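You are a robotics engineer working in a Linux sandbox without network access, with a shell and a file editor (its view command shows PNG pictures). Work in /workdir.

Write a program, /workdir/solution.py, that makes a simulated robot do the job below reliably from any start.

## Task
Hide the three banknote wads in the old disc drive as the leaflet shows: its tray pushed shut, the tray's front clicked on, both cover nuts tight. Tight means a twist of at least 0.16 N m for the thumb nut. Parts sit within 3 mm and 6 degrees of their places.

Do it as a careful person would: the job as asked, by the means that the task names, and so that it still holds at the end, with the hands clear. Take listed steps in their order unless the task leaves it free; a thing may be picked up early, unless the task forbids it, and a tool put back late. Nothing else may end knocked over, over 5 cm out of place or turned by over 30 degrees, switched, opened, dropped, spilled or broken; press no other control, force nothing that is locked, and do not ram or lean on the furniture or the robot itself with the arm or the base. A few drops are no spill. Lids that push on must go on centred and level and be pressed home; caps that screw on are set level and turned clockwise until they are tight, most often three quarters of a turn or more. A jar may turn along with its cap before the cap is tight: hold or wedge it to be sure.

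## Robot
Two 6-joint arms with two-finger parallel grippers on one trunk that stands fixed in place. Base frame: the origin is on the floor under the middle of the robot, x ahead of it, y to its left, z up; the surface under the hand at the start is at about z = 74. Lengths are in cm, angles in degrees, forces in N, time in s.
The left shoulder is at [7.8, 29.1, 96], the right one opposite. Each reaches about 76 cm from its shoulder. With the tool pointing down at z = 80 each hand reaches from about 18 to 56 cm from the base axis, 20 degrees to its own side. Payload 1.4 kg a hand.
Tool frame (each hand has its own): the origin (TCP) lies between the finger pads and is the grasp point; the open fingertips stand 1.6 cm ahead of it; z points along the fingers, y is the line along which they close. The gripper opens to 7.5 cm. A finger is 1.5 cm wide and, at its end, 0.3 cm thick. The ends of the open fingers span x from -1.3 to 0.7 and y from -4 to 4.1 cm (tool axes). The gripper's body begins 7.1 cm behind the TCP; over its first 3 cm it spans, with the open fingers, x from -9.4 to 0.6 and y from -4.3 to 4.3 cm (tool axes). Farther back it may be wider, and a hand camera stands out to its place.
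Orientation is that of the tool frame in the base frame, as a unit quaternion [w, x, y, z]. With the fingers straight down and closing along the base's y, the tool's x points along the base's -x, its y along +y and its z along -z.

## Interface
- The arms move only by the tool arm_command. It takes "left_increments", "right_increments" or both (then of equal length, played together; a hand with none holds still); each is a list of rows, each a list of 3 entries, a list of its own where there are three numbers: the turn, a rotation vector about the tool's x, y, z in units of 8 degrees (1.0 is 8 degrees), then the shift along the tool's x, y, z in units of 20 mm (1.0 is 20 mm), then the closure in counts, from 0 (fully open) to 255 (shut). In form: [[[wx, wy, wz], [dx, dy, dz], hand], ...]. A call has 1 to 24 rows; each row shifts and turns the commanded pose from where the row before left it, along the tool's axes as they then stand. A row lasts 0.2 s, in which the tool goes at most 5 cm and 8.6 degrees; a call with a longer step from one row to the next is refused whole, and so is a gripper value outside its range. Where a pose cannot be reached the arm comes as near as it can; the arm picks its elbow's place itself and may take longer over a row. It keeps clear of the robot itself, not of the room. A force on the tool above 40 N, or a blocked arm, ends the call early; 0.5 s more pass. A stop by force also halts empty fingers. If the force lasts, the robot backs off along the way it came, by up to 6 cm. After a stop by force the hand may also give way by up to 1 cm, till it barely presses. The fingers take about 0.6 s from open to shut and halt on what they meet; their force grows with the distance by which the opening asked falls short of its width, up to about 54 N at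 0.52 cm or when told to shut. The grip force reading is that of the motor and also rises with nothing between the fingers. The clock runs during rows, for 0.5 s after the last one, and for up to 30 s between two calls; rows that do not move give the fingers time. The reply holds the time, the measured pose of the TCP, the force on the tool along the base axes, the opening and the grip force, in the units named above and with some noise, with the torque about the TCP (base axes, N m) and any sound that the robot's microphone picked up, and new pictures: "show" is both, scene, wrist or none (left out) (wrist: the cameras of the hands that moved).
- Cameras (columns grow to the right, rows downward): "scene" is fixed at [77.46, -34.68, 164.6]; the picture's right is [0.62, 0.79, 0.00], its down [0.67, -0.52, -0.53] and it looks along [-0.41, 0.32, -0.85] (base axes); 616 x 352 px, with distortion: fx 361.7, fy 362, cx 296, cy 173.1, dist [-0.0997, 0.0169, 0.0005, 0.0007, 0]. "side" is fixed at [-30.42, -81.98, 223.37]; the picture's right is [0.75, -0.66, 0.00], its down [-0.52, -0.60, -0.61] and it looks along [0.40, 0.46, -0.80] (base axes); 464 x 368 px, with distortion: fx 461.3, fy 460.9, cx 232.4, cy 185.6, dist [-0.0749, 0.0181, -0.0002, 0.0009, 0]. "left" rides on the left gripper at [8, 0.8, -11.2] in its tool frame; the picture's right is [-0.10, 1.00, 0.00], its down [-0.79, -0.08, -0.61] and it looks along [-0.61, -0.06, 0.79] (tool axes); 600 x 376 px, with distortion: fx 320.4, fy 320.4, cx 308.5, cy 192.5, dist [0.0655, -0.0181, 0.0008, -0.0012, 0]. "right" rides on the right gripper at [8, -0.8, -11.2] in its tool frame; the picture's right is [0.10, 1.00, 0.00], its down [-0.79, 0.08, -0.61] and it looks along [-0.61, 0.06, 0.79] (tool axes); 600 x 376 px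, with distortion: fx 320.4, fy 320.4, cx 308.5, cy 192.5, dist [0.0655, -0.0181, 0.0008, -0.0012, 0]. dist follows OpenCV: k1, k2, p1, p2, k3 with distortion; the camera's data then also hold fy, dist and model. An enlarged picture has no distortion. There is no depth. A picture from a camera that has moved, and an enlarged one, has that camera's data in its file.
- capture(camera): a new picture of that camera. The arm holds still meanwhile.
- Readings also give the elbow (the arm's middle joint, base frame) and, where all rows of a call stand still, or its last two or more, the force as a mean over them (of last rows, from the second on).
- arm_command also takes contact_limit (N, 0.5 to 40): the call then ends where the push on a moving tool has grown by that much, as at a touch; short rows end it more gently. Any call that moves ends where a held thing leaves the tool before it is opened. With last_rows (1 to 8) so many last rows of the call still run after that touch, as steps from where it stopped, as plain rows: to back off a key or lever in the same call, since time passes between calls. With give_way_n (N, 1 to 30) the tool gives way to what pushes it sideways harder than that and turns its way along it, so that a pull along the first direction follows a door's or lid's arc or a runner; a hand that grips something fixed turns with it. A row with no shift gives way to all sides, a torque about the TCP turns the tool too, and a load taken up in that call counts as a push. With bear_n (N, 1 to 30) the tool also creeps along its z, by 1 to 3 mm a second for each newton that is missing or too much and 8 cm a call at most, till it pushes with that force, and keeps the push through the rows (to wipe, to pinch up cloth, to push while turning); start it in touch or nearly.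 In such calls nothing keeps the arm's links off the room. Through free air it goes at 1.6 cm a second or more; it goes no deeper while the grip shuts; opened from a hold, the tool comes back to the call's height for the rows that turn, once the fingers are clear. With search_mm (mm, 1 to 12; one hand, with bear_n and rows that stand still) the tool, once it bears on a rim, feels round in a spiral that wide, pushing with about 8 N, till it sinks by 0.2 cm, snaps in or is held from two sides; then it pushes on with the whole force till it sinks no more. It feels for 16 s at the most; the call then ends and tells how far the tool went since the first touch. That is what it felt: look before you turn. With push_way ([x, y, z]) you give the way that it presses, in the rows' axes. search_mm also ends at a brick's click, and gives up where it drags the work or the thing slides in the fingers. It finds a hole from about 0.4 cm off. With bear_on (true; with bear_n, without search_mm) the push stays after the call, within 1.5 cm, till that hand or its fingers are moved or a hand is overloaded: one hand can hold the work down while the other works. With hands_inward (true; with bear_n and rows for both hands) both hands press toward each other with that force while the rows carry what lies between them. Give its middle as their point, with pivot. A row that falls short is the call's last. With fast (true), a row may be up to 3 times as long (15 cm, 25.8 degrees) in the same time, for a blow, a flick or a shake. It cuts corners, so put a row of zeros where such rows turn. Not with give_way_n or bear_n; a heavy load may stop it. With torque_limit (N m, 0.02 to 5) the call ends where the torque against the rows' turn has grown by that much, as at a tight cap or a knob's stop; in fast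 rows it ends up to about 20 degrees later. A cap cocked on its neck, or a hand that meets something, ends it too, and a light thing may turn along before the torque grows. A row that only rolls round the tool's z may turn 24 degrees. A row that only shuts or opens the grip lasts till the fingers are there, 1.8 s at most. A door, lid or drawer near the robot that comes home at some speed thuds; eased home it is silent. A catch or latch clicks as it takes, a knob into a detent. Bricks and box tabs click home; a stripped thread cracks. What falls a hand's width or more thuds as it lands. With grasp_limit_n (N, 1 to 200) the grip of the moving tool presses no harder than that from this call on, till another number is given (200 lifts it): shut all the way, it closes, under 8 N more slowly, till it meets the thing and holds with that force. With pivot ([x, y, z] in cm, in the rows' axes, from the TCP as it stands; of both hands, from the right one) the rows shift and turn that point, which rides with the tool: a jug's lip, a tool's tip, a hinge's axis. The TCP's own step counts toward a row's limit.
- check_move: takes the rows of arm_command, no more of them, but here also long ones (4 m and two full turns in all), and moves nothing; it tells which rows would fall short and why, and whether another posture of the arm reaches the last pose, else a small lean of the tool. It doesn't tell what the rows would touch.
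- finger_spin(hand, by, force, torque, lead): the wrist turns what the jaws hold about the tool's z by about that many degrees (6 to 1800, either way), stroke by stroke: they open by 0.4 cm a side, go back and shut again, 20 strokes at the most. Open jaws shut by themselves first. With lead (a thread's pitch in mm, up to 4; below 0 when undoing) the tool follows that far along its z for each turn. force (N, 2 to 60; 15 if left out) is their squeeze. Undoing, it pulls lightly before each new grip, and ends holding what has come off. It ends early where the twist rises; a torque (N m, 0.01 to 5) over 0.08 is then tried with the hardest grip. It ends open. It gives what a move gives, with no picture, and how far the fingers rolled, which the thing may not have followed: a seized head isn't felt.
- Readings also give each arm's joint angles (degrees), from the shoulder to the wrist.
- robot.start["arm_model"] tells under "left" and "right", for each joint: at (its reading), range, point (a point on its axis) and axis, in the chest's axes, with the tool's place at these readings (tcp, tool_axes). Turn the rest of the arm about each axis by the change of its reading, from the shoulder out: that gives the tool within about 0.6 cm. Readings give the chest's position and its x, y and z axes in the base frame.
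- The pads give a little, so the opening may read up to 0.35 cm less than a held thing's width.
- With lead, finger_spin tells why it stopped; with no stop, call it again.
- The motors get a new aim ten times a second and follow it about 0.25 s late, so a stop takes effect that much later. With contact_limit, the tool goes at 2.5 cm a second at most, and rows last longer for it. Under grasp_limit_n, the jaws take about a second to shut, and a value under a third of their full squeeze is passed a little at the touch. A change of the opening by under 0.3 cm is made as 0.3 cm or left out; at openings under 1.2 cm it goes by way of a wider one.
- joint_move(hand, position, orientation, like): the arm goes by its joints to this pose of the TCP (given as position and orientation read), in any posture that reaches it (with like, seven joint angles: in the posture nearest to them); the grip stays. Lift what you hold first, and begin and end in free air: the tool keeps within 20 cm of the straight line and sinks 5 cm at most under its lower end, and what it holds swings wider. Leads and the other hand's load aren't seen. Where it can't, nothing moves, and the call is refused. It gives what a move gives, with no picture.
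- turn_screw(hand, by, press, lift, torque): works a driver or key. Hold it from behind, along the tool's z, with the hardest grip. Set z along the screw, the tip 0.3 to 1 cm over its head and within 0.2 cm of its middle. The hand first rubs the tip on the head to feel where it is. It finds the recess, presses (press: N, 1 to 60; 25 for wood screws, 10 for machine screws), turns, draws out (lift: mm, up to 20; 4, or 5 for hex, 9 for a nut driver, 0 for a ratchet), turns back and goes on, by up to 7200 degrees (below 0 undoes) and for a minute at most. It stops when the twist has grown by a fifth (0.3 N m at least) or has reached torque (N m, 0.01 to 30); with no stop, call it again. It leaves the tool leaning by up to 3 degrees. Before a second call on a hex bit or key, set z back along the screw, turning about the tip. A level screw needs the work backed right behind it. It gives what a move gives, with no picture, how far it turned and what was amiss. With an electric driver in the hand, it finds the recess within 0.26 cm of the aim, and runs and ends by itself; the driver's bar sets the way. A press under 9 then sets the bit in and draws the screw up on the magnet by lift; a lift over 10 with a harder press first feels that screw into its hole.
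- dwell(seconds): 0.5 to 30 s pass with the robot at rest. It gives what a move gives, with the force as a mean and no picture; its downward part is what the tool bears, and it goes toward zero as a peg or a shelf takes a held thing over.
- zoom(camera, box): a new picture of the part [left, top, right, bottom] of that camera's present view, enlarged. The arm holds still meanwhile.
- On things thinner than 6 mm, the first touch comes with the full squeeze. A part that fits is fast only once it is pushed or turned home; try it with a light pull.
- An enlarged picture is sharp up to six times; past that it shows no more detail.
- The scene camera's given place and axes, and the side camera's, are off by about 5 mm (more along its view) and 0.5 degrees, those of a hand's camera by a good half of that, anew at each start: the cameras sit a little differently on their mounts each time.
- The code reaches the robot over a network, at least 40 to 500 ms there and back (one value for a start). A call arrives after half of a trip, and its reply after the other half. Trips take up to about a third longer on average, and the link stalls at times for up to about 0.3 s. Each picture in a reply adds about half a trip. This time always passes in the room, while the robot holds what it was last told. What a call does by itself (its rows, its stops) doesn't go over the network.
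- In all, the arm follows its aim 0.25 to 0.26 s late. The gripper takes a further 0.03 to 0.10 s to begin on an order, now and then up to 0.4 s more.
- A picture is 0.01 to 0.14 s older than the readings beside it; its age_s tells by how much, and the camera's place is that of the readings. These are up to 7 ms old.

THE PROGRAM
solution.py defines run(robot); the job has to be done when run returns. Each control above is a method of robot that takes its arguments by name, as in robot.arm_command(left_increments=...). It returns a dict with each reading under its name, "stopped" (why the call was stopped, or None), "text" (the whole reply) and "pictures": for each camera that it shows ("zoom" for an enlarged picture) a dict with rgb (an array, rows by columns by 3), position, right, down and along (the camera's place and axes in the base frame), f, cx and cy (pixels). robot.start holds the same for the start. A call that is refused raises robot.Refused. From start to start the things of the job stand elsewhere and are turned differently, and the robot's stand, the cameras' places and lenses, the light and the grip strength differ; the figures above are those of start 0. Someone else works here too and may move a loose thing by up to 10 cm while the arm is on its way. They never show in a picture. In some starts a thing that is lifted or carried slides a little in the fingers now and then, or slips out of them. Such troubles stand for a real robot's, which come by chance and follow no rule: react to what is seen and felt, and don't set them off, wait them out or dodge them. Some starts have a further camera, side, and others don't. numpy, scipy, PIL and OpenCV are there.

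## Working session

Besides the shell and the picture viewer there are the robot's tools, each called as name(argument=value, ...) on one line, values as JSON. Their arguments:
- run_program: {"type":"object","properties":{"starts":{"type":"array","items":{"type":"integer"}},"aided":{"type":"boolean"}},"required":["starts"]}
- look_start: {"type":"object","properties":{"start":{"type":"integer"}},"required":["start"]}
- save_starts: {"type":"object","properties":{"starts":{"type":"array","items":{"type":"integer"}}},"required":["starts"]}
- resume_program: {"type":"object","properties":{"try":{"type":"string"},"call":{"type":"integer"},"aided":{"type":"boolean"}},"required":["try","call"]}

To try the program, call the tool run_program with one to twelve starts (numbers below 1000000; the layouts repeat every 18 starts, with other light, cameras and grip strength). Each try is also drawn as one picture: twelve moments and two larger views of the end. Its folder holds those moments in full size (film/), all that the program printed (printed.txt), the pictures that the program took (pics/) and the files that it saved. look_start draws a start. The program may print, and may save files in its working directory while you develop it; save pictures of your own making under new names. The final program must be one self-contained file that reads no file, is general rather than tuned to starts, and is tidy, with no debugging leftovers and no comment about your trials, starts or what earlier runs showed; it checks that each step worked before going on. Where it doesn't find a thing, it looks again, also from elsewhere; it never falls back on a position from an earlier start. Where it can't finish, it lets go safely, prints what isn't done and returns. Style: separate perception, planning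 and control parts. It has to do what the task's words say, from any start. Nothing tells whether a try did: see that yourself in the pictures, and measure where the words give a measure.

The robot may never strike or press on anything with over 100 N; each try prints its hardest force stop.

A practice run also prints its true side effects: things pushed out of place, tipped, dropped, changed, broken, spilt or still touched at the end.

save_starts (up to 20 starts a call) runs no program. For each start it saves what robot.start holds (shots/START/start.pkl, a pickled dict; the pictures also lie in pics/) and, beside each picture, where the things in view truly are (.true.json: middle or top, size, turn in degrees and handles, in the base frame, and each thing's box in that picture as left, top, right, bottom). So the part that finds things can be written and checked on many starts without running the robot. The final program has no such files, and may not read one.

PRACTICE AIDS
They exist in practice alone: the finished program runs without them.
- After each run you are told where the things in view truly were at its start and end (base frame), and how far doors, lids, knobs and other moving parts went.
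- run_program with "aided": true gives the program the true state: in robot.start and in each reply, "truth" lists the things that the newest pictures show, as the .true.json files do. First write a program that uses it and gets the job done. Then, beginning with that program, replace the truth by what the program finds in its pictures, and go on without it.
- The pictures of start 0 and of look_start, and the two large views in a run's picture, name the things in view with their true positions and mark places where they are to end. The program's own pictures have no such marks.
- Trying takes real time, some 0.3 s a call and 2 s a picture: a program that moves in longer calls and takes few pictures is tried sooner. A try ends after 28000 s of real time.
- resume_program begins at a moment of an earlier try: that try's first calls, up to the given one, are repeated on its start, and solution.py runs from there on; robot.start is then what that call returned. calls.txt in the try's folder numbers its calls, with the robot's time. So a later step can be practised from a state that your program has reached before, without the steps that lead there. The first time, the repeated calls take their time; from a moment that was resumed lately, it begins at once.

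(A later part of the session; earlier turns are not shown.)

```bash
cd /workdir && cat src/c_models.py src/e_filter.py; cat replay.py; cat dev.py
```

```text
def brackets(y, half, arm, thickness, z, colour):
    """Four corner brackets round a pocket with these half sizes."""
    boxes = []
    for a, b in CORNERS:
        inner, outer = np.array(half) * (a, b), np.add(half, thickness) * (a, b)
        boxes.append(((inner[0], outer[0]), (y + inner[1] - b * arm, y + outer[1]), z, colour))
        boxes.append(((inner[0] - a * arm, inner[0]), (y + inner[1], y + outer[1]), z, colour))
    return boxes


def wall(x, y):
    return [(x, y, (0, 4.08), STEEL), (x, y, (4.08, 4.1), BRIGHT)]


def wad(height, colour):
    """A stack of notes: shaded sides under a brighter top note."""
    x, y = (-3.24, 3.24), (-2.54, 2.54)
    return Shape([(x, y, (0, height - 0.02), np.multiply(colour, (0.62, 0.72, 0.62))), (x, y, (height - 0.02, height), colour)])


TABLE_TOP, BOARD_THICKNESS, STAND_HEIGHT = 74.0, 0.8, 0.6
BOARD_X, BOARD_Y = (-18.45, 11.36), (-42.92, 36.92)
POCKETS, PINS, STUDS = (-4.4, 2.6), [(-4.8, 6.6), (4.8, -7.8)], [(-5.2, 8.7), (5.2, 8.7)]
THREAD_LENGTH, THREAD_PITCH, CLICK_TRAVEL = 0.6, 0.1, 0.21
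TRAY_TRAVEL, TRAY_MIDDLE, TRAY_FACE = 12.5, -3.11, -10.0

BOARD = Shape([(BOARD_X, BOARD_Y, (-BOARD_THICKNESS, -0.02), WOOD),
               (np.add(BOARD_X, (0.57, -0.57)), np.add(BOARD_Y, (0.57, -0.57)), (-0.1, 0), BLUE),
               *(((a * 7.39, a * 8.16), (b * 8.1, b * 10.1), (0, 0.73), WOOD) for a, b in CORNERS),
               *(((a * 5.39, a * 8.16), (b * 10.1, b * 10.86), (0, 0.73), WOOD) for a, b in CORNERS)])
DRIVE = Shape([((-7.3, 7.3), (-10, 10), (0, 0.22), STEEL), *wall((-7.3, 7.3), (9.7, 10)),
               *(box for a in SIDES for box in wall((a * 7.01, a * 7.3), (-10, 10))),
               *(((a * 6.21, a * 7.01), (-9.95, 4.18), (2.43, 2.7), BLACK) for a in SIDES),
               *(box for y in POCKETS for box in brackets(y, (3.35, 2.66), 1.2, 0.24, (0.22, 0.77), BLACK))],
              [*((a * 4.8, y, 0.475, (0.22, 1.48), BLACK) for a in SIDES for y in (-7.8, 6.6)),
               *((x, y, r, z, BLACK) for x, y in PINS for r, z in ((0.26, (1.48, 1.8)), (0.13, (1.8, 2.05)))),
               *((x, y, 0.65, (0.22, 4.17), BLACK) for x, y in STUDS),
               *((x, y, r, z, BRIGHT) for x, y in STUDS for r, z in ((0.3, (4.17, 4.9)), (0.18, (4.9, 5.1))))])
TRAY = Shape([((-6.38, 6.38), (TRAY_FACE, 3.78), (2.7, 3.6), BLACK),
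              ((-4, 4), (-10.9, TRAY_FACE), (2.8, 3.01), BLACK)],
             [(a * 3.0, -10.57, 0.205, (3.01, 3.76), BLACK) for a in SIDES], [(0, TRAY_MIDDLE, 6.1, (2.95, 3.6))])
TRAY_BED = Shape(brackets(TRAY_MIDDLE, (3.35, 2.65), 0.98, 0.2, (3.0, 3.33), BLACK),
                 [(0, TRAY_MIDDLE, 5.6, (2.97, 3.0), BEIGE)])
THICK_WAD, SLIM_WAD = wad(1.07, NOTE_GREEN), wad(0.58, NOTE_YELLOW)
CARD = Shape([((-5.6, 5.6), (-8, 8), (0, 0.17), GREEN),
              *(((a * 0.8, a * 2.8), (-a * 3.81, -a * 5.81), (0.17, 0.33), BLACK) for a in SIDES),
              *(((a * 3.53, a * 4.19), (a * 3.04, a * 5.59), (0.17, 0.56), WHITE) for a in SIDES)],
             [(0, 0, 1.4, (0.17, 1.1), GREEN), (0, 0, 1.4, (1.1, 1.12), BRIGHT)],
             [(a * 4.8, -a * 7.2, 0.3, (0, 0.17)) for a in SIDES])
COVER = Shape([((-7.56, 7.56), (-10.12, 10.12), (1.2, 1.4), BEIGE), ((-0.91, 0.91), (-4.04, 4.29), (1.4, 2.58), BLACK),
               *(((a * 7.35, a * 7.56), (-10.12, 10.12), (0, 1.2), BEIGE) for a in SIDES),
               ((-7.56, 7.56), (9.91, 10.12), (0, 1.2), BEIGE)],
              bores=[(x, 8.59, 0.41, (1.2, 1.4)) for x, _ in STUDS])
FRONT = Shape([((0.45, 0.6), (-7.15, 7.15), (-0.76, 0.76), BLACK), ((-0.6, 0.45), (-4.12, 4.12), (-0.4, 0.76), BLACK),
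               *(((-0.6, 0.45), (a * 4.12, a * 7.15), (-0.76, 0.76), BLACK) for a in SIDES),
               ((0.6, 0.61), (-6, 6), (-0.11, 0.11), BRIGHT)],
              [(-0.1, a * 3.0, 0.27, z, HOLE) for a in SIDES for z in ((-0.405, -0.4), (0.76, 0.765))])
NUT = Shape(cylinders=[(0, 0, 0.62, (0, 0.4), BRASS), (0, 0, 1.16, (0.4, 1.39), BRASS), (0, 0, 0.33, (1.46, 1.47), BLACK)])
UPRIGHT, UPSIDE_DOWN = pose((0, 0, 0.76)), pose((0, 0, 0.76), turn(y=180))
FACE_UP, FACE_DOWN = pose((0, 0, 0.6), turn(y=-90)), pose((0, 0, 0.6), turn(y=90))
GROUND = Shape([((-300, 300), (-300, 300), (-1.0, -0.9), BLUE)])

# A finger in tool axes, with y counted outward from its pad: its outline seen from the hand's camera, and
# cross sections given as z, front x, back x and thickness.
FINGER_OUTLINE = np.array([(0.7, 2.42, -5.4), (0.68, 0.74, -1.35), (0.64, 0.27, 1.4), (0.64, 0, 1.4),
                           (-0.46, 0, 1.4), (-1.72, 0, 0.01), (-2.55, 0.06, -0.9), (-4.12, 0.17, -2.7)])
FINGER_SECTIONS = np.array([(1.53, 0.64, -0.46, 0.27), (-1.35, 0.68, -2.95, 0.74), (-5.4, 0.7, -7.2, 2.42),
                            (-7.1, 0.7, -9.4, 3.0)])
HAND_POINTS = np.vstack([grid((-9.4, -4.4, 0.6), (-4.3, 0, 4.3), (-7.1, -10.1)),
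                         grid((6.0,), (-3, 0, 3), (-12.5,)), grid((10.0,), (-3, 0, 3), (-9.5, -12.5))])
HAND_OUTLINE = np.vstack([grid((0.6,), (-4, 4), (1.5,)), grid((-8, -4.4, 0.6), (-5.9, 5.9), (-4, -10)),
                          grid((9.6,), (-3, 3), (-10.5, -12.5))])
PAD_MIDDLE, CAMERA_PLACE = np.array([0.0, 0.0, 1.1]), np.array([8.0, 0.0, -11.2])
WIDEST = 7.49


def finger_points(opening, side, heights):
    """Corners of one finger's cross sections at these places along the tool."""
    front, back, thickness = (np.interp(-heights, -FINGER_SECTIONS[:, 0], column) for column in FINGER_SECTIONS.T[1:])
    return np.vstack([np.c_[back + (front - back) * share, side * (opening / 2 + thickness * out), heights]
                      for share in (0, 0.5, 1) for out in (0, 1)])


def gripper_points(opening):
    heights = np.r_[FINGER_SECTIONS[0, 0] - np.arange(10) * 0.5, -4.2, -5.4]
    return np.vstack([*(finger_points(opening, side, heights) for side in SIDES), HAND_POINTS])


def room_from_trunk(tools):
    """How far a hand at these poses (base frame) stays from the robot's bench and from the arms' columns on it."""
    x, y, z = np.moveaxis(tools[:, :3, :3] @ HAND_OUTLINE.T + tools[:, :3, 3:], 1, 0)
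    return np.minimum(np.maximum(x - 17.3, z - 85.5), np.maximum(np.hypot(x - 6, abs(y) - 30) - 6.6, z - 103.3)).min(1)


class Kinematics:
    """One arm: a turning base, three parallel joints and two wrist joints whose axes cross."""

    def __init__(self, model, chest):
        self.used = [k for k, (low, high) in enumerate(model["range"]) if high > low]
        self.limits = np.array(model["range"])[self.used]
        self.zero = np.array(model["at"])[self.used]
        self.axes = unit(np.array(model["axis"])[self.used]) @ chest[:3, :3].T
        self.points = apply(chest, np.array(model["point"])[self.used])
        self.tool = chest @ pose(model["tcp"], Rotation.from_matrix(np.transpose(model["tool_axes"])).as_matrix())
        straight = np.r_[self.zero[:4], self.limits[4].mean(), self.zero[5]]
        (self.tool, self.axes, self.points), self.zero = self.chain(straight), straight
        self.wrist = self.points[5] + self.axes[5] * ((self.points[4] - self.points[5]) @ self.axes[5])
        self.out = np.cross(self.axes[1], UP)
        links = np.diff(np.vstack([self.points[:4], self.wrist]), axis=0)
        self.links = links @ self.out - 1j * links[:, 2]
        self.straight_elbow = self.zero[2] - np.degrees(np.angle(self.links[2] / self.links[1]))

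    def chain(self, joints):
        """The tool's pose, the joints' axes and a point on each, for one posture or an array of them."""
        angles = np.radians(joints - self.zero)
        turns = Rotation.from_rotvec((self.axes * angles[..., None]).reshape(-1, 3)).as_matrix()
        links = np.zeros((*angles.shape, 4, 4))
        links[..., :3, :3], links[..., 3, 3] = turns.reshape(*angles.shape, 3, 3), 1
        links[..., :3, 3] = self.points - np.einsum("...ij,...j->...i", links[..., :3, :3], self.points)
        for k in range(1, 6):
            links[..., k, :, :] = links[..., k - 1, :, :] @ links[..., k, :, :]
        axes, points = (np.einsum("...ij,...j->...i", links[..., :3, :3], v) for v in (self.axes, self.points))
        return links[..., 5, :, :] @ self.tool, axes, points + links[..., :3, 3]

    def forward(self, joints):
        return self.chain(joints)[0]

    def jacobian(self, joints):
        """The tool's twist, along its own axes, for one degree of each joint."""
        tool, axes, points = self.chain(joints)
        return np.vstack([tool[:3, :3].T @ np.radians(np.cross(axes, tool[:3, 3] - points)).T, tool[:3, :3].T @ axes.T])

    def solve(self, tool, bend=0.0):
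        """Joint angles for one tool pose or an array of them. Rather than bend the elbow less, the arm falls short."""
        motion = tool.reshape(-1, 4, 4) @ inverse(self.tool)
        wrist = motion[:, :3, :3] @ self.wrist + motion[:, :3, 3] - self.points[0]
        base = np.arctan2(wrist @ np.cross(self.axes[0], self.out), wrist @ self.out)
        frame = self.axes[[4, 1, 5]]
        rest = Rotation.from_rotvec(-base[:, None] * self.axes[0]).as_matrix() @ motion[:, :3, :3]
        pitch, swing, roll = Rotation.from_matrix(frame @ rest @ frame.T).as_euler("YXZ").T
        offset, upper, fore, hand = self.links
        span = np.hypot(wrist[:, 0], wrist[:, 1]) - 1j * wrist[:, 2] - offset - hand * np.exp(1j * pitch)
        cosine = (abs(span) ** 2 - abs(upper) ** 2 - abs(fore) ** 2) / (2 * abs(upper * fore))
        elbow = np.arccos(np.clip(cosine, -1, np.cos(np.radians(bend)))) - np.angle(fore / upper)
        shoulder = np.angle(span / (upper + fore * np.exp(1j * elbow)))
        joints = self.zero + np.degrees(np.c_[base, shoulder, elbow, pitch - shoulder - elbow, swing, roll])
        middle = self.limits.mean(1)
        return (middle + wrap(joints - middle)).reshape(*tool.shape[:-2], 6)

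    def room(self, joints):
        """How far, in degrees, the postures are from each joint's limit or from a straight elbow."""
        low = np.where(np.arange(6) == 2, self.straight_elbow + 14, self.limits[:, 0])
        return np.minimum(joints - low, self.limits[:, 1] - joints)

    def weight_torques(self, joints):
        """Rough torques (N m) of the links' weights about the joints."""
        tool, axes, points = self.chain(joints)
        masses = ((1, 1.2, points[..., 1:3, :].mean(-2)), (2, 1.0, points[..., 2:4, :].mean(-2)),
                  (3, 0.4, points[..., 3, :]), (5, 1.0, tool[..., :3, :] @ (-4.4, 0, -13, 1)))
        return sum(0.0981 * mass * (np.cross(centre[..., None, :] - points, -UP) * axes).sum(-1) * (np.arange(6) <= link)
                   for link, mass, centre in masses)


class PoseFilter:
    """Learns from the pictures where a hand truly is, given what its motors read.

    The state holds the base's place in the world, a twist at the tool, and for each joint an offset, a gain,
    a sag under weight, a play, and a leftover that is forgotten as the arm moves on.
    """

    SPREAD = np.concatenate([(1.2, 1.2, 0.2, 0.1, 0.1, 1.0), (0.08, 0.08, 0.08, 0.25, 0.25, 0.25),
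                             (1.5, 2, 2, 2.5, 2.5, 2.5), [0.7] * 6, (0.01, 0.15, 0.25, 0.5, 0.5, 0.5),
                             [0.12] * 6, (0.12, 0.12, 0.15, 0.25, 0.25, 0.25)])
    USUAL = np.array([0.0, 45, 80, 50, 90, 0])
    MEMORY = 40.0
    NOISE = spread(0.015, 0.06)

    def __init__(self, kinematics, base):
        self.kinematics, self.base = kinematics, base
        self.state, self.doubt = np.zeros(len(self.SPREAD)), np.diag(self.SPREAD ** 2)
        self.last = self.USUAL

    def _terms(self, joints, lean):
        kept = np.exp(-np.linalg.norm(joints - self.last, axis=-1, keepdims=True) / self.MEMORY)
        terms = (1.0, (joints - self.USUAL) / 57, self.kinematics.weight_torques(joints), lean, kept)
        return np.stack(np.broadcast_arrays(*terms), -2)

    def _errors(self, joints, lean):
        return (self._terms(joints, lean) * self.state[12:].reshape(-1, 6)).sum(-2)

    def tool(self, joints, lean=0.0):
        """The tool's true pose in the world. lean tells which way each joint last moved."""
        in_base = self.kinematics.forward(joints + self._errors(joints, lean))
        return moved(self.base, self.state[:6]) @ in_base @ moved(np.eye(4), self.state[6:12])

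    def joints(self, tool, lean=0.0):
        """The readings at which the tool truly has this pose."""
        in_base = inverse(moved(self.base, self.state[:6])) @ tool @ inverse(moved(np.eye(4), self.state[6:12]))
        true = self.kinematics.solve(in_base)
        return true - self._errors(true - self._errors(true, lean), lean)

    def expect(self, joints, lean):
        """Moves the filter on to this posture. Returns the tool's pose and its covariance."""
        kept = np.r_[np.ones(len(self.state) - 6), self._terms(joints, lean)[-1]]
        self.state = self.state * kept
        self.doubt = self.doubt * np.outer(kept, kept) + np.diag((1 - kept ** 2) * self.SPREAD ** 2)
        self.last = joints
        true = joints + self._errors(joints, lean)
        J = self.kinematics.jacobian(true)
        self.H = np.hstack([adjoint(inverse(self.kinematics.forward(true))), np.eye(6),
                            *(J * term for term in self._terms(joints, lean))])
        self.expected = self.tool(joints, lean), self.H @ self.doubt @ self.H.T + self.NOISE
        return self.expected

    def follow_board(self, motion, shift, yaw):
        """Takes in that the world has moved by about this much."""
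        self.base = inverse(motion) @ self.base
        self.doubt[:6, :6] += spread((shift, shift, 0), (0, 0, yaw))

    def learn(self, tool, doubt):
        """Takes in the pose and covariance that a picture made of the expected ones."""
        expected, prior = self.expected
        gain = self.doubt @ self.H.T @ np.linalg.inv(prior)
        self.state = self.state + gain @ twist_between(expected, tool)
        self.doubt = self.doubt - gain @ (prior - doubt) @ gain.T

# replay.py: feeds a run's recorded replies to the current src; snapshots(run, calls) gives deep copies of the job just before the looks at these calls
from dev import *
import copy, dev
class Done(Exception): pass
_names={id(v):k for k,v in vars(dev).items() if isinstance(v,Shape)}
Shape.__reduce_ex__=lambda s,p:_names[id(s)] if id(s) in _names else object.__reduce_ex__(s,p)
_rests={k:getattr(dev,k) for k in ('UPRIGHT','UPSIDE_DOWN','FACE_UP','FACE_DOWN')}
class Replay:
    Refused=KeyError
    def __init__(s,R): s.start=R['start'];s.calls=R['calls'];s.n=0
    def __getattr__(s,name):
        if name.startswith('__'): raise AttributeError(name)
        def call(**kw):
            if s.n>=len(s.calls): raise Done
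            nm,k,r=s.calls[s.n]
            if nm!=name and name=='capture': return s.start
            assert nm==name and k.get('show')==kw.get('show'),('diverged',s.n,nm,name)
            s.n+=1;return r
        return call
    def __deepcopy__(s,memo): return None
def snapshots(run,ns):
    R=pickle.load(open(f'runs/{run}/rec.pkl','rb'));rb=Replay(R);out={};look=Eye.look
    def hook(self,picture):
        if rb.n in ns: out[rb.n]=(copy.deepcopy(self),picture)
        if rb.n>=max(ns): raise Done
        return look(self,picture)
    Eye.look=hook
    try:
        job=Job(rb)
        for name,step in job.steps(): job.persist(step)
    except Done: pass
    finally: Eye.look=look
    return out
f=lambda T:f'[{T[0,3]:.2f} {T[1,3]:.2f} {T[2,3]:.2f} y{yaw_of(T):.1f} t{tilt_of(T):.1f}]'
if __name__=='__main__':
    pickle.dump(snapshots(sys.argv[1],list(map(int,sys.argv[2:]))),open(f'v/snap_{sys.argv[1]}.pkl','wb'))
import glob,pickle,time,json,sys
for _f in sorted(glob.glob(__import__('os').environ.get('SRC','/workdir/src')+'/*.py')): exec(compile(open(_f).read(),_f,'exec'))
from vw import sheet,bright
np.set_printoptions(suppress=True,precision=2,linewidth=220)
def start(s): return pickle.load(open(f'/workdir/shots/{s}/start.pkl','rb'))
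def read_pose(r,h):
    q=r[h+'_orientation'];return pose(r[h+'_position'],Rotation.from_quat([*q[1:],q[0]]).as_matrix())
def overlay(view,bodies,others=(),s=1,mask=True):
    im=(255*(np.clip(view.rgb,0,255)/255)**.6)
    if mask: im[view.usable==0]*=np.array([1,.8,.8])
    im=cv2.resize(im.astype(np.uint8),None,fx=s,fy=s,interpolation=cv2.INTER_CUBIC)
    scene=[b for b in (*bodies,*others) if b.shape is not None]
    for b in bodies:
        e=b.edges(view,scene)
        px,n,w=e.in_picture(view);t,_,f=e.search(view,1.5)
        for a,b_,c,ww in zip(px,t,f,w):
            ok=c>.3*ww and np.linalg.norm(a-b_)<1.2
            cv2.circle(im,tuple(np.round(((a+.5)*s-.5)*8).astype(int)),7,(0,255,0) if ok else (255,0,0),-1,cv2.LINE_AA,3)
    return im
def truth(s):
    T={}
    for f in glob.glob(f'/workdir/shots/{s}/pics/*.true.json'):
        for t in json.load(open(f))['things']: T[(t['name'],tuple(t['centre']))]=t
    return list(T.values())
```

```bash
cd /workdir && cat src/h_arm.py; sed -n 1,267p src/g_plan.py
```

```text
# ======================================================================================================================
# Control
# ======================================================================================================================

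class Mishap(Exception):
    """Something went otherwise than planned; the step is taken up again from what is then seen."""


class Arm:
    """Moves one arm along joint paths and knows where its tool truly is.

    Each joint's aim leads by the joint's friction. Commands are relative, so the aim is only reckoned; what the arm
    falls short by in free air, through drift or a load, goes to correct the reckoning.
    """

    PLAY = np.array([0.36, 0.85, 0.6, 0.37, 0.42, 0.38])
    ONSET = np.array([0.18, 0.05, 0.19, 0.22, 0.13, 0.15])
    EFFORT = np.array([0.24, 0.1, 0.24, 0.09, 0.07, 0.03])
    WEIGHTS = np.array([1, 1, 0.6, 0.14, 0.14, 0.2])
    STIFFNESS = np.radians([80, 80, 80, 40, 10, 10])

    def __init__(self, robot, name, world):
        start = robot.start
        chest = pose(start["chest position"], np.transpose(start["chest axes"]))
        self.robot, self.name = robot, name
        self.kinematics = Kinematics(start["arm_model"][name], chest)
        self.filter = PoseFilter(self.kinematics, inverse(world))
        self.snapped, self.barred = False, []
        self._read(start)
        self.aim, self.closure = self.joints, 0

    def _read(self, reply):
        w, *vector = reply[self.name + "_orientation"]
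        self.read_pose = pose(reply[self.name + "_position"], Rotation.from_quat([*vector, w]).as_matrix())
        self.joints = self.kinematics.solve(self.read_pose)
        self.opening, self.reply = reply[self.name + "_opening"], reply
        self.snapped |= "snap" in str(reply.get("heard"))

    @property
    def lean(self):
        return np.clip((self.aim - self.joints) / self.PLAY, -1, 1)

    @property
    def tool(self):
        return self.filter.tool(self.joints, self.lean)

    def jacobian(self, point=(0, 0, 0)):
        """The motion of a point of the tool, along the world's axes, for one degree of each joint."""
        return adjoint(pose(R=self.tool[:3, :3]) @ pose(-np.array(point))) @ self.kinematics.jacobian(self.joints)

    def send(self, aims, pace=1.0, **options):
        """Commands these joint aims one after the other."""
        if np.min(aims, axis=0)[2] < min(self.kinematics.straight_elbow + 7, self.aim[2] - 1):
            raise self.impasse("the pose is out of reach")
        poses, moving = [self.kinematics.forward(self.aim)], abs(np.subtract(aims, self.aim)).max() > 0.5
        for aim in np.clip(aims, *(self.kinematics.limits + (0.7, -0.7)).T):
            twist = twist_between(poses[-1], self.kinematics.forward(aim))
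            count = int(max(np.linalg.norm(twist[:3]) / 3.5, np.linalg.norm(twist[3:]) / 7) / pace) + 1
            poses += list(self.kinematics.forward(np.linspace(self.aim, aim, count + 1)[1:]))
            self.aim = aim
        twists = [twist_between(a, b) for a, b in zip(poses, poses[1:])]
        rows = [[list(twist[3:] / 8), list(twist[:3] / 2), self.closure] for twist in twists]
        for first in range(0, len(rows), 24):
            self._read(self.robot.arm_command(**{self.name + "_increments": rows[first:first + 24]}, **options))
            stopped, short = self.reply["stopped"], "out of reach" in self.reply["text"]
            if stopped or short:
                self.aim = self.joints
            if stopped or (short and moving):
                raise Mishap(stopped) if stopped else self.impasse("the arm fell short")

    def impasse(self, reason):
        """A mishap that makes later plans keep away from the present posture."""
        self.barred.append(self.joints)
        return Mishap(reason)

    def lead(self, step):
        """How far ahead of a joint its aim must lie for it to make this step."""
        return self.PLAY * np.tanh(step / self.ONSET)

    def _adapt(self, wanted, most):
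        """Takes a share of what the joints are short of off the reckoned aim, more of a large lag. Returns the change."""
        size = np.linalg.norm(self.WEIGHTS * (self.jacobian() @ (wanted - self.joints)))
        change = (self.joints - wanted) * np.clip(size - 0.1, 0.25, most) / max(1.0, size)
        self.aim = self.aim + change
        return change

    def follow(self, tools, pace=1.0, free=True, **options):
        """Goes through these tool poses as far as it reaches; free tells that nothing is touched at their end."""
        postures = self.kinematics.solve(self.kinematics.forward(self.filter.joints(np.array(tools))), bend=12)
        aims, drift = [], 0.0
        for step, posture in zip(np.diff(np.vstack([self.joints, postures]), axis=0), postures):
            drift = 0.5 * drift + step
            aims.append(posture + self.lead(drift))
        self.send(aims, pace, **options)
        if free:
            self._adapt(postures[-1], 0.8)

    def glide(self, target, pace=1.0):
        self.follow(line(self.tool, target, 1.5 * pace), pace)

    def nudge(self, offset, wrench=np.zeros(6)):
        """A small move along the world's axes with a force (N) and a torque (N m). Returns the posture meant."""
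        J = self.jacobian()
        weighted = J * self.WEIGHTS[:, None]
        effort = self.EFFORT * np.exp(-np.linalg.norm(offset * self.WEIGHTS) / 0.4)
        step = np.linalg.solve(weighted.T @ weighted + np.diag(effort ** 2 + 1e-6), weighted.T @ (offset * self.WEIGHTS))
        torques = self.jacobian(PAD_MIDDLE).T @ np.r_[np.degrees(wrench[:3]) / 100, wrench[3:]]
        wanted = self.joints + step
        self.send([wanted + self.lead(step) + torques / self.STIFFNESS])
        return wanted

    @staticmethod
    def aside(offset, radius):
        """How far an offset moves the rim of a thing with this radius sideways."""
        return np.hypot(np.hypot(*offset[:2]), radius * np.radians(offset[5]))

    def settle(self, target, within=0.06, radius=3.0, tries=10):
        """Brings the tool to a nearby pose, as closely as it can in so many tries."""
        if np.linalg.norm(offset_between(self.tool, target)[:2]) > 2:
            self.glide(target, 0.5)
        adapted = np.zeros(6)
        for count in range(11):
            offset = offset_between(self.tool, target)
            upright = abs(offset[2]) + radius * np.radians(np.hypot(*offset[3:5]))
            if self.aside(offset, radius) < within and upright < 2.2 * within:
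                return
            if count >= tries and np.linalg.norm(offset[:3]) < 0.45:
                return
            if np.linalg.norm(offset[:2]) > 2.5:
                break
            offset[2] = max(offset[2], 0.7 * offset[2] - 0.15)
            adapted += self._adapt(self.nudge(offset), 0.25)
        self.aim = self.aim - adapted
        self.relax()
        raise self.impasse("the hand does not get where it should be")

    def lower(self, target, radius, within=0.08):
        """Sinks toward target in short steps, each only while over it, till it is there or blocked.

        Returns the height that is left.
        """
        stalls, push = 0, np.zeros(6)
        for count in range(24):
            offset = offset_between(self.tool, target)
            if offset[2] > -0.03 or stalls >= 5:
                break
            over = self.aside(offset, radius) < within * 1.04 ** count
            if stalls:
                push[:3] = *np.clip(0.7 * push[:2] + 6 * offset[:2], -3, 3), -0.4 * stalls
            offset[2] = max(offset[2] - 0.05, -0.3 if over or stalls else -0.02)
            height = self.tool[2, 3]
            self.nudge(offset, push * (stalls > 0))
            if self.tool[2, 3] < height - 0.08:
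                stalls = 0
            elif offset[2] < -0.05:
                stalls += 1
        return self.tool[2, 3] - target[2, 3]

    def push(self, target, way, most, stride=0.5):
        """Pushes toward target along a way, harder while nothing yields, up to most newtons or a snap.

        Returns the distance that is left.
        """
        force, way, snapped = 0.0, np.array(way, float), self.snapped
        for _ in range(80):
            offset = offset_between(self.tool, target)
            left = offset[:3] @ way
            if left < 0.03 or force > most or self.snapped != snapped:
                break
            step = min(left, stride)
            offset[:3] -= way * (left - step)
            self.nudge(offset, np.r_[way * force, 0, 0, 0])
            gone = left - offset_between(self.tool, target)[:3] @ way
            force = max(0.0, force + (1.0 + 0.12 * force) * np.clip(1 - gone / step, -1, 1))
        return left

    def bear(self, target, sink, press, torque=0.0):
        """Steps toward target in all but height, sinking a little, pressing down and twisting clockwise."""
        offset = offset_between(self.tool, target)
        offset[2] = -sink
        self.nudge(offset, np.array([0, 0, -press, 0, 0, -torque]))

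    def is_tied(self):
        """Whether what the hand holds stays down under a light pull."""
        start = self.tool
        for pull in (0, 1.5, 2.5, 3):
            self.bear(start, -0.13, -pull)
            if self.tool[2, 3] > start[2, 3] + 0.35:
                return False
        self.relax()
        return True

    def turn_against(self, tools, torque):
        """Goes through these tool poses till the twist against them has grown by torque. Returns whether it did."""
        try:
            self.follow(tools, free=False, torque_limit=torque)
        except Mishap:
            return True
        return self.twist_about(apply(self.tool, PAD_MIDDLE)) > torque + 0.1

    def wring(self, point, enough):
        """Twists clockwise about the vertical through point, harder and harder. Returns the twist that is withstood."""
        start, angle, twists = self.tool, 0.0, [0.0, 0.0]
        for torque in np.minimum(np.arange(0.25, 0.8, 0.03), 0.55):
            self.bear(flat_pose(*point, angle - 1) @ pose(-point) @ start, 0.02, 2, torque)
            angle = offset_between(start, self.tool)[5]
            twists.append(self.twist_about(point))
            if np.mean(twists[-3:]) > enough or angle < -45:
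                break
        return np.mean(twists[-3:])

    def twist_about(self, point):
        """The torque on the tool about the vertical through this point."""
        force, torque = (np.array(self.reply[self.name + kind]) for kind in ("_contact_force", "_wrist_torque"))
        return torque[2] + np.cross(self.tool[:3, 3] - point, self.filter.base[:3, :3] @ force)[2] / 100

    def relax(self):
        self.send([self.joints])

    def open(self, opening):
        self.closure = int(np.clip(round(255 * (1 - opening / WIDEST)), 0, 255))
        self.send([self.aim])

    def shut(self, squeeze):
        self.closure = 255
        self.send([self.aim], grasp_limit_n=squeeze)

    def picture(self):
        """A picture from the hand's camera, with fresh readings. The joints' leads are eased so that none slips later."""
        self.send([self.aim - 0.5 * self.lean * self.PLAY], show="wrist")
        return self.reply["pictures"][self.name]

# ======================================================================================================================
# Planning
# ======================================================================================================================

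COMFORT = np.array([10, 10, 35, 8, 10, 12, 8])
PITCHES, COVER_PITCHES = np.arange(-10, 51, 5), np.arange(-20, 46, 5)
BLINDING_PITCH = 35  # beyond this lean, a held cover hides the drive from the hand's camera
FIRST_TURN, TIGHT = -48, 0.16


def front_holds(rest, places):
    """Holds from above on the tray front as it lies in this way, at these places along it."""
    width, _, height = np.ptp(apply(rest, FRONT.corners), axis=0)
    return [(inverse(rest) @ flat_pose(0, y, height - 0.76, yaw), width) for y in places for yaw in (90, 270)]


def make_parts():
    """The loose parts in the leaflet's order."""
    def holds(height, widths, step=90):
        return [(flat_pose(0, 0, height, yaw), widths[yaw // 90 % len(widths)]) for yaw in range(0, 360, step)]

    on_stand = (pose((0, 0, STAND_HEIGHT)),)
    on_handle = [(flat_pose(0, y, 1.6, yaw), 1.82) for y in (0, -2.6, 2.6) for yaw in (90, 270)]
    return [*(Part("thick wad", THICK_WAD, pose((0, y, 0.22)), holds(0.2, (5.08, 6.48)), 15, [(0, 0, 2.2), (0, 0, 0.85)])
              for y in POCKETS),
            Part("circuit card", CARD, pose((0, -0.6, 1.46)), holds(0.35, (2.8,), 30), 25,
                 [(0, 0.3, 2.8), (0, 0.25, 1.0), (0, 0, 0.95)], on_stand),
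            Part("slim wad", SLIM_WAD, pose((0, TRAY_MIDDLE, 3.0)), holds(0.12, (5.08, 6.48)), 15,
                 [(0, 0, 2.0), (0, 0, 0.6)], on_stand),
            Part("tray front", FRONT, flat_pose(0, -10.66, 3.4, -90), front_holds(UPRIGHT, (0,)), 25,
                 [(0, -0.4, 2.3), (0, -0.25, 0.8), (0, 0, 0.75)], (UPRIGHT, FACE_UP, FACE_DOWN, UPSIDE_DOWN), 360),
            Part("cover", COVER, pose((0, 0.15, 2.96)), on_handle, 50, [(-6, 0, 3.2), (0, 0, 3.0), (0, 0, 1.5)], symmetry=360),
            *(Part("thumb nut", NUT, pose((x, y, 4.38)), holds(0.35, (2.3,), 30), 60, [(0, 0, 2.2), (0, 0, 1.25)], symmetry=0)
              for x, y in STUDS)]


def pitched(pitch):
    """The tool leaning by pitch toward +x, with the pads' middle over the origin and its lowest point at height 0."""
    R = turn(y=-pitch) @ DOWN
    lowest = (finger_points(0, 1, FINGER_SECTIONS[:1, 0]) @ R.T)[:, 2].min()
    return pose((-(R @ PAD_MIDDLE)[0], 0, -lowest), R)


def strain(arm, tools):
    """A cost for each tool pose that grows toward the arm's limits, the trunk, the other arm and barred postures."""
    shape, tools = np.shape(tools)[:-2], np.reshape(tools, (-1, 4, 4))
    joints = arm.filter.joints(tools)
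    room = np.c_[arm.kinematics.room(joints), 3 * room_from_trunk(arm.kinematics.forward(joints))]
    cost = (np.maximum(0, 1 - room / COMFORT) ** 2).sum(-1) * 4 + np.where(room.min(-1) < 2, np.inf, 0)
    cost += sum(5 * np.exp(-((joints - posture) ** 2).sum(-1) / 25 ** 2) for posture in arm.barred)
    across = -np.sign(arm.kinematics.points[0, 1]) * apply(inverse(arm.filter.base), tools[:, :3, 3])[:, 1]
    return (cost + (np.maximum(0, across - 8) / 6) ** 2).reshape(shape)


class Grasp:
    """A way for one arm to hold a part: the tool's pose in the part and the width between the pads."""

    def __init__(self, arm, frame, width, pitch):
        self.arm, self.frame, self.width, self.pitch = arm, frame, width, pitch
        self.tool = frame @ pitched(pitch)
        self.cost = (pitch / 28) ** 2 + 0.3 * (width > 6) + 0.3 * abs(frame[1, 3])
        self.wide, self.loose = min(WIDEST, width + 1.5), min(WIDEST, width + 0.8)

    def fits(self, opening):
        return abs(opening + 0.1 - self.width) < 0.4

    def is_free(self, scene, part, place, opening):
        """Whether the gripper has room with the part at this place; its tips may come near the floor."""
        points = apply(place @ self.tool, gripper_points(opening))
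        low = points[:, 2] < points[:, 2].min() + 0.7
        return scene.clearance(points[low], part) > -0.05 and scene.clearance(points[~low], part) > 0.25

    def gets_round(self, scene, part, place):
        """Whether the fingers have room to go round the part at this place, if need be opened less wide."""
        if not self.is_free(scene, part, place, self.wide):
            self.wide = self.loose
        return self.is_free(scene, part, place, self.wide)


class Planner:
    """Chooses grasps, resting places, viewpoints and routes."""

    def __init__(self, arms, scene):
        self.arms, self.scene = arms, scene

    def grasps(self, holds, pitches=PITCHES):
        return [Grasp(arm, frame, width, pitch) for arm in self.arms for frame, width in holds for pitch in pitches]

    def grasps_on(self, part):
        if part.shape is not COVER:
            return self.grasps(part.holds)
        grasps = self.grasps(part.holds, COVER_PITCHES)
        for grasp in grasps:
            grasp.cost += 3 * (grasp.pitch > BLINDING_PITCH)
        return grasps

    def costs(self, grasps, places):
        """What each grasp costs with the part at each of these places."""
        costs = np.tile([grasp.cost for grasp in grasps], (len(places), 1))
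        for arm in self.arms:
            own = [k for k, grasp in enumerate(grasps) if grasp.arm is arm]
            tools = np.array(places)[:, None] @ np.array([grasps[k].tool for k in own]).reshape(-1, 4, 4)
            costs[:, own] += strain(arm, tools) + np.where(np.isinf(strain(arm, raised(tools, 6))), np.inf, 0)
        return costs

    def leg(self, part, grasps, start, ends, lift=0.0, twist=0.0, onward=0.0):
        """The cheapest way to carry a part from start to one of ends in one grasp: cost, grasp and end.

        The fingers let go lift above the end, after a twist about the vertical. A held part needs no start.
        onward is what each end costs afterwards.
        """
        stations = [ends, np.array(ends) @ flat_pose(0, 0, 0, twist)] + [[start]] * (start is not None)
        costs = sum(self.costs(grasps, places) for places in stations) / 2 + np.reshape(onward, (-1, 1))
        for end, k in zip(*np.unravel_index(np.argsort(costs, axis=None), costs.shape)):
            grasp = grasps[k]
            if np.isinf(costs[end, k]):
                break
            if ((start is None or grasp.gets_round(self.scene, part, start))
                    and grasp.is_free(self.scene, part, raised(ends[end], lift), grasp.loose)):
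                return costs[end, k], grasp, ends[end]
        return np.inf, None, None

    def bare_places(self, part, yaws):
        """Some hundreds of places, all over the board, where the part could lie with room round it."""
        margin, step = (1.2, 1) if part.shape is COVER else (2.0, 2)
        cells = grid(np.arange(-30.0, 30), np.arange(-55.0, 55))
        bare = (abs(self.scene.surface(cells, part)) < 0.05).reshape(60, 110)
        half = abs(part.shape.corners).max(0)
        footprint = grid(*(np.linspace(-r, r, int(2 * r) + 2) for r in half[:2] + margin), [0])
        places = []
        for x, y, yaw in grid(np.arange(-15.0, 9, step), np.arange(-39.0, 34, step), yaws):
            row, column = np.round(apply(flat_pose(x + 30, y + 55, 0, yaw), footprint)[:, :2]).astype(int).T
            if bare[row.clip(0, 59), column.clip(0, 109)].all():
                places.append(flat_pose(x, y, 0, yaw))
        return [places[k] for k in np.random.default_rng(0).permutation(len(places))[:300]]

    def transfer(self, part):
        """The next carry toward a part's goal: a grasp, and the goal or a place on the board to change the grasp."""
        grasps, goals = self.grasps_on(part), part.goals(yaw_of(part.pose))
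        ending = self.ending(part)
        cost, grasp, place = self.leg(part, grasps, part.pose, goals, *ending)
        if cost > 3:
            rest = pose((0, 0, -part.shape.corners[:, 2].min()))
            stops = [stop @ rest for stop in self.bare_places(part, range(0, 360, 30) if part.symmetry else (0,))]
            there = self.costs(grasps, stops) / 2 if stops else np.zeros((0, len(grasps)))
            totals = 2 + ((there + self.costs(grasps, [part.pose]) / 2).min(1)
                          + (there + self.costs(grasps, goals).min(0)).min(1))
            for k in np.argsort(totals)[:8]:
                if totals[k] < cost:
                    first, second = self.leg(part, grasps, part.pose, [stops[k]]), self.leg(part, grasps, stops[k], goals, *ending)
                    if first[1] is not None and second[0] + 1 < cost:
                        return first[1], stops[k], False
        return grasp, place, True

    @staticmethod
    def still_suits(part, place):
        """Whether a held part, as it has come to sit in the fingers, can still be put at this place."""
        tools = raised(place, 1) @ np.array([part.grasp.tool, inverse(part.pose)])
        meant, actual = strain(part.holder, tools)
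        return actual < meant + 0.8 and np.linalg.norm(twist_between(*tools)[3:]) < 15 and not part.is_unsure()

    def goal_in_hand(self, part):
        """The goal that a held part can be taken to in its present grasp, or None."""
        goals = [goal for goal in part.goals(yaw_of(part.holder.tool @ part.pose)) if self.still_suits(part, goal)]
        if tilt_of(part.grasp.frame) > 45 or not goals:
            return None
        cost, _, goal = self.leg(part, [part.grasp], None, goals, *self.ending(part))
        return goal if cost < 10 else None

    def place_aside(self, part):
        """A place on the board where a held part can be laid down, if need be the one it came from."""
        rest = pose(R=part.rest_at(inverse(part.grasp.frame))[:3, :3])
        rest = raised(rest, -apply(rest, part.shape.corners)[:, 2].min())
        places = [place @ rest for place in self.bare_places(part, range(0, 360, 30))] or [part.origin]
        grasps = self.grasps_on(part)
        onward = (self.costs(grasps, places) / 2 + self.costs(grasps, part.goals()).min(0)).min(1)
        return self.leg(part, [part.grasp], None, places, onward=np.minimum(onward, 8))[2]

    @staticmethod
    def ending(part):
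        return 0.4 * (part.shape is FRONT), FIRST_TURN * (part.shape is NUT)

    def poke(self, places, headings):
        """The best way to touch these places, one after the other, with shut fingers."""
        grasps = self.grasps([(flat_pose(0, 0, 0, heading), 0.0) for heading in headings])
        return grasps[self.costs(grasps, places).sum(0).argmin()]

    def turn_over(self, front):
        """How to give the lying front a quarter turn: two hands' grasps, and its place in the air as it changes hands.

        Where it lies too awkwardly for that, only a grasp to lay it elsewhere is returned.
        """
        def costs(grasps):
            tools = in_base[:, None] @ np.array([grasp.tool for grasp in grasps])
            outward = -tools[..., 1, 2] * [np.sign(grasp.arm.kinematics.points[0, 1]) for grasp in grasps]
            return np.where((outward > 0.35) & (tools[..., 2, 2] < -0.45), self.costs(grasps, places), np.inf)

        rest, pitches = front.rest_at(front.pose), np.arange(-10, 31, 10)
        gives = [grasp for grasp in self.grasps(front_holds(rest, (-5.3, 5.3)), pitches)
                 if grasp.gets_round(self.scene, front, front.pose)]
        takes = self.grasps(front_holds(FACE_UP if rest is UPSIDE_DOWN else UPRIGHT, (0,)), pitches)
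        in_base = np.array([flat_pose(x, y, 87, yaw) @ pose(R=turn(y=tilt) @ rest[:3, :3]) for x, y, yaw, tilt
                            in grid((28, 34, 40), (-6, 0, 6), np.arange(0, 360, 15), (-52, -38, 38, 52))])
        places = self.arms[0].filter.base @ in_base
        if gives:
            totals = (costs(gives) + self.costs(gives, [front.pose]))[:, :, None] + costs(takes)[:, None]
            for row, k, m in zip(*np.unravel_index(np.argsort(totals, axis=None)[:3000], totals.shape)):
                if np.isfinite(totals[row, k, m]) and self.can_meet((gives[k], takes[m]), places[row]):
                    return gives[k], takes[m], places[row]
        grasps = self.grasps(front_holds(rest, (0, -2.7, 2.7, -5.3, 5.3)))
        return self.leg(front, grasps, front.pose, [raised(front.pose, 5)])[1], None, None

    def can_meet(self, grasps, place):
        """Whether two hands have room to come at a part in this place, and to draw back from it."""
        first, second = (apply(place @ grasp.tool, gripper_points(grasp.wide + 1)) for grasp in grasps)
        return (grasps[0].arm is not grasps[1].arm and np.linalg.norm(first[:, None] - second, axis=2).min() > 2
                and all(strain(grasp.arm, place @ grasp.tool @ pose((0, 0, -10))) < 4 for grasp in grasps)
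                and self.scene.clearance(np.vstack([first, second])) > 1.9)

    def stroke(self, nut):
        """A grasp on a nut that stands on its stud, the heading to start from and how far to turn in one go."""
        grasps, headings = self.grasps(nut.holds[:1]), np.arange(180, -181, -10)
        places = [nut.goal @ flat_pose(0, 0, 0, heading) for heading in headings]
        costs = self.costs(grasps, places)
        for row, k in zip(*np.nonzero(np.isfinite(costs))):
            if not grasps[k].is_free(self.scene, nut, places[row], grasps[k].wide):
                costs[row, k] = np.inf
        cost, first, count, k = min((costs[first:first + count + 1, k].max() + 20 / count, first, count, k)
                                    for first in range(len(headings) - 3) for k in range(len(grasps))
                                    for count in range(3, min(16, len(headings) - first)))
        return (grasps[k], headings[first], 10 * count) if np.isfinite(cost) else (None, None, None)

    def viewpoint(self, points, eye, arms=None):
        """An arm and a tool pose with its camera at eye, from which these points are seen clear of the fingers."""
        angles = grid(np.arange(-165, 180, 15), np.arange(-20, 51, 7), (-24, -12, 0, 12, 24))
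        tools = np.array([pose(eye, turn(z=yaw) @ turn(y=-pitch) @ turn(x=roll) @ DOWN) @ pose(-CAMERA_PLACE)
                          for yaw, pitch, roll in angles])
        x, y, z = np.moveaxis((np.array(points) - eye) @ tools[:, :3, :3], -1, 0)
        ahead, aside = np.degrees(np.arctan2(-x, z)), np.degrees(np.arctan2(y, np.hypot(x, z)))
        hidden = (np.maximum(0, abs(ahead - 21) - 9) / 3) ** 2 + (np.maximum(0, abs(aside) - 28) / 4) ** 2
        costs = hidden.mean(1) + ((angles[:, 1:] / 35) ** 2).sum(1)
        options = [(cost, arm, tool) for arm in arms or self.arms for cost, tool in zip(costs + strain(arm, tools), tools)]
        for cost, arm, tool in sorted(options, key=lambda option: option[0]):
            if cost < 15 and self.scene.clearance(apply(tool, gripper_points(WIDEST))) > 1.5:
                return arm, tool
        return None, None

    def route(self, arm, target, load=None):
        """Tool poses to target that keep the gripper and its load above all that stands between."""
        points = gripper_points(arm.opening)
        if load is not None:
            points = np.vstack([points, load.body().corners()])
        start = arm.tool
        sweep = np.vstack([apply(tool, points)[:, :2] for tool in (start, target)])
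        height = max(body.corners()[:, 2].max() for body in self.scene.near(sweep, 4, load) + [Body(COVER)]) + 1.5

        def clear(tool):
            return raised(tool, max(0.0, height - apply(tool, points)[:, 2].min()))

        for _ in range(5):
            first, last = arm.filter.joints(np.array([clear(start), clear(target)]))
            across = [clear(arm.filter.tool(joints)) for joints in np.linspace(first, last, int(abs(last - first).max() / 4) + 2)]
            if room_from_trunk(arm.kinematics.forward(arm.filter.joints(np.array(across)))).min() > 0.6:
                break
            height += 2.5
        return line(start, across[0]) + across[1:] + line(across[-1], target)
```

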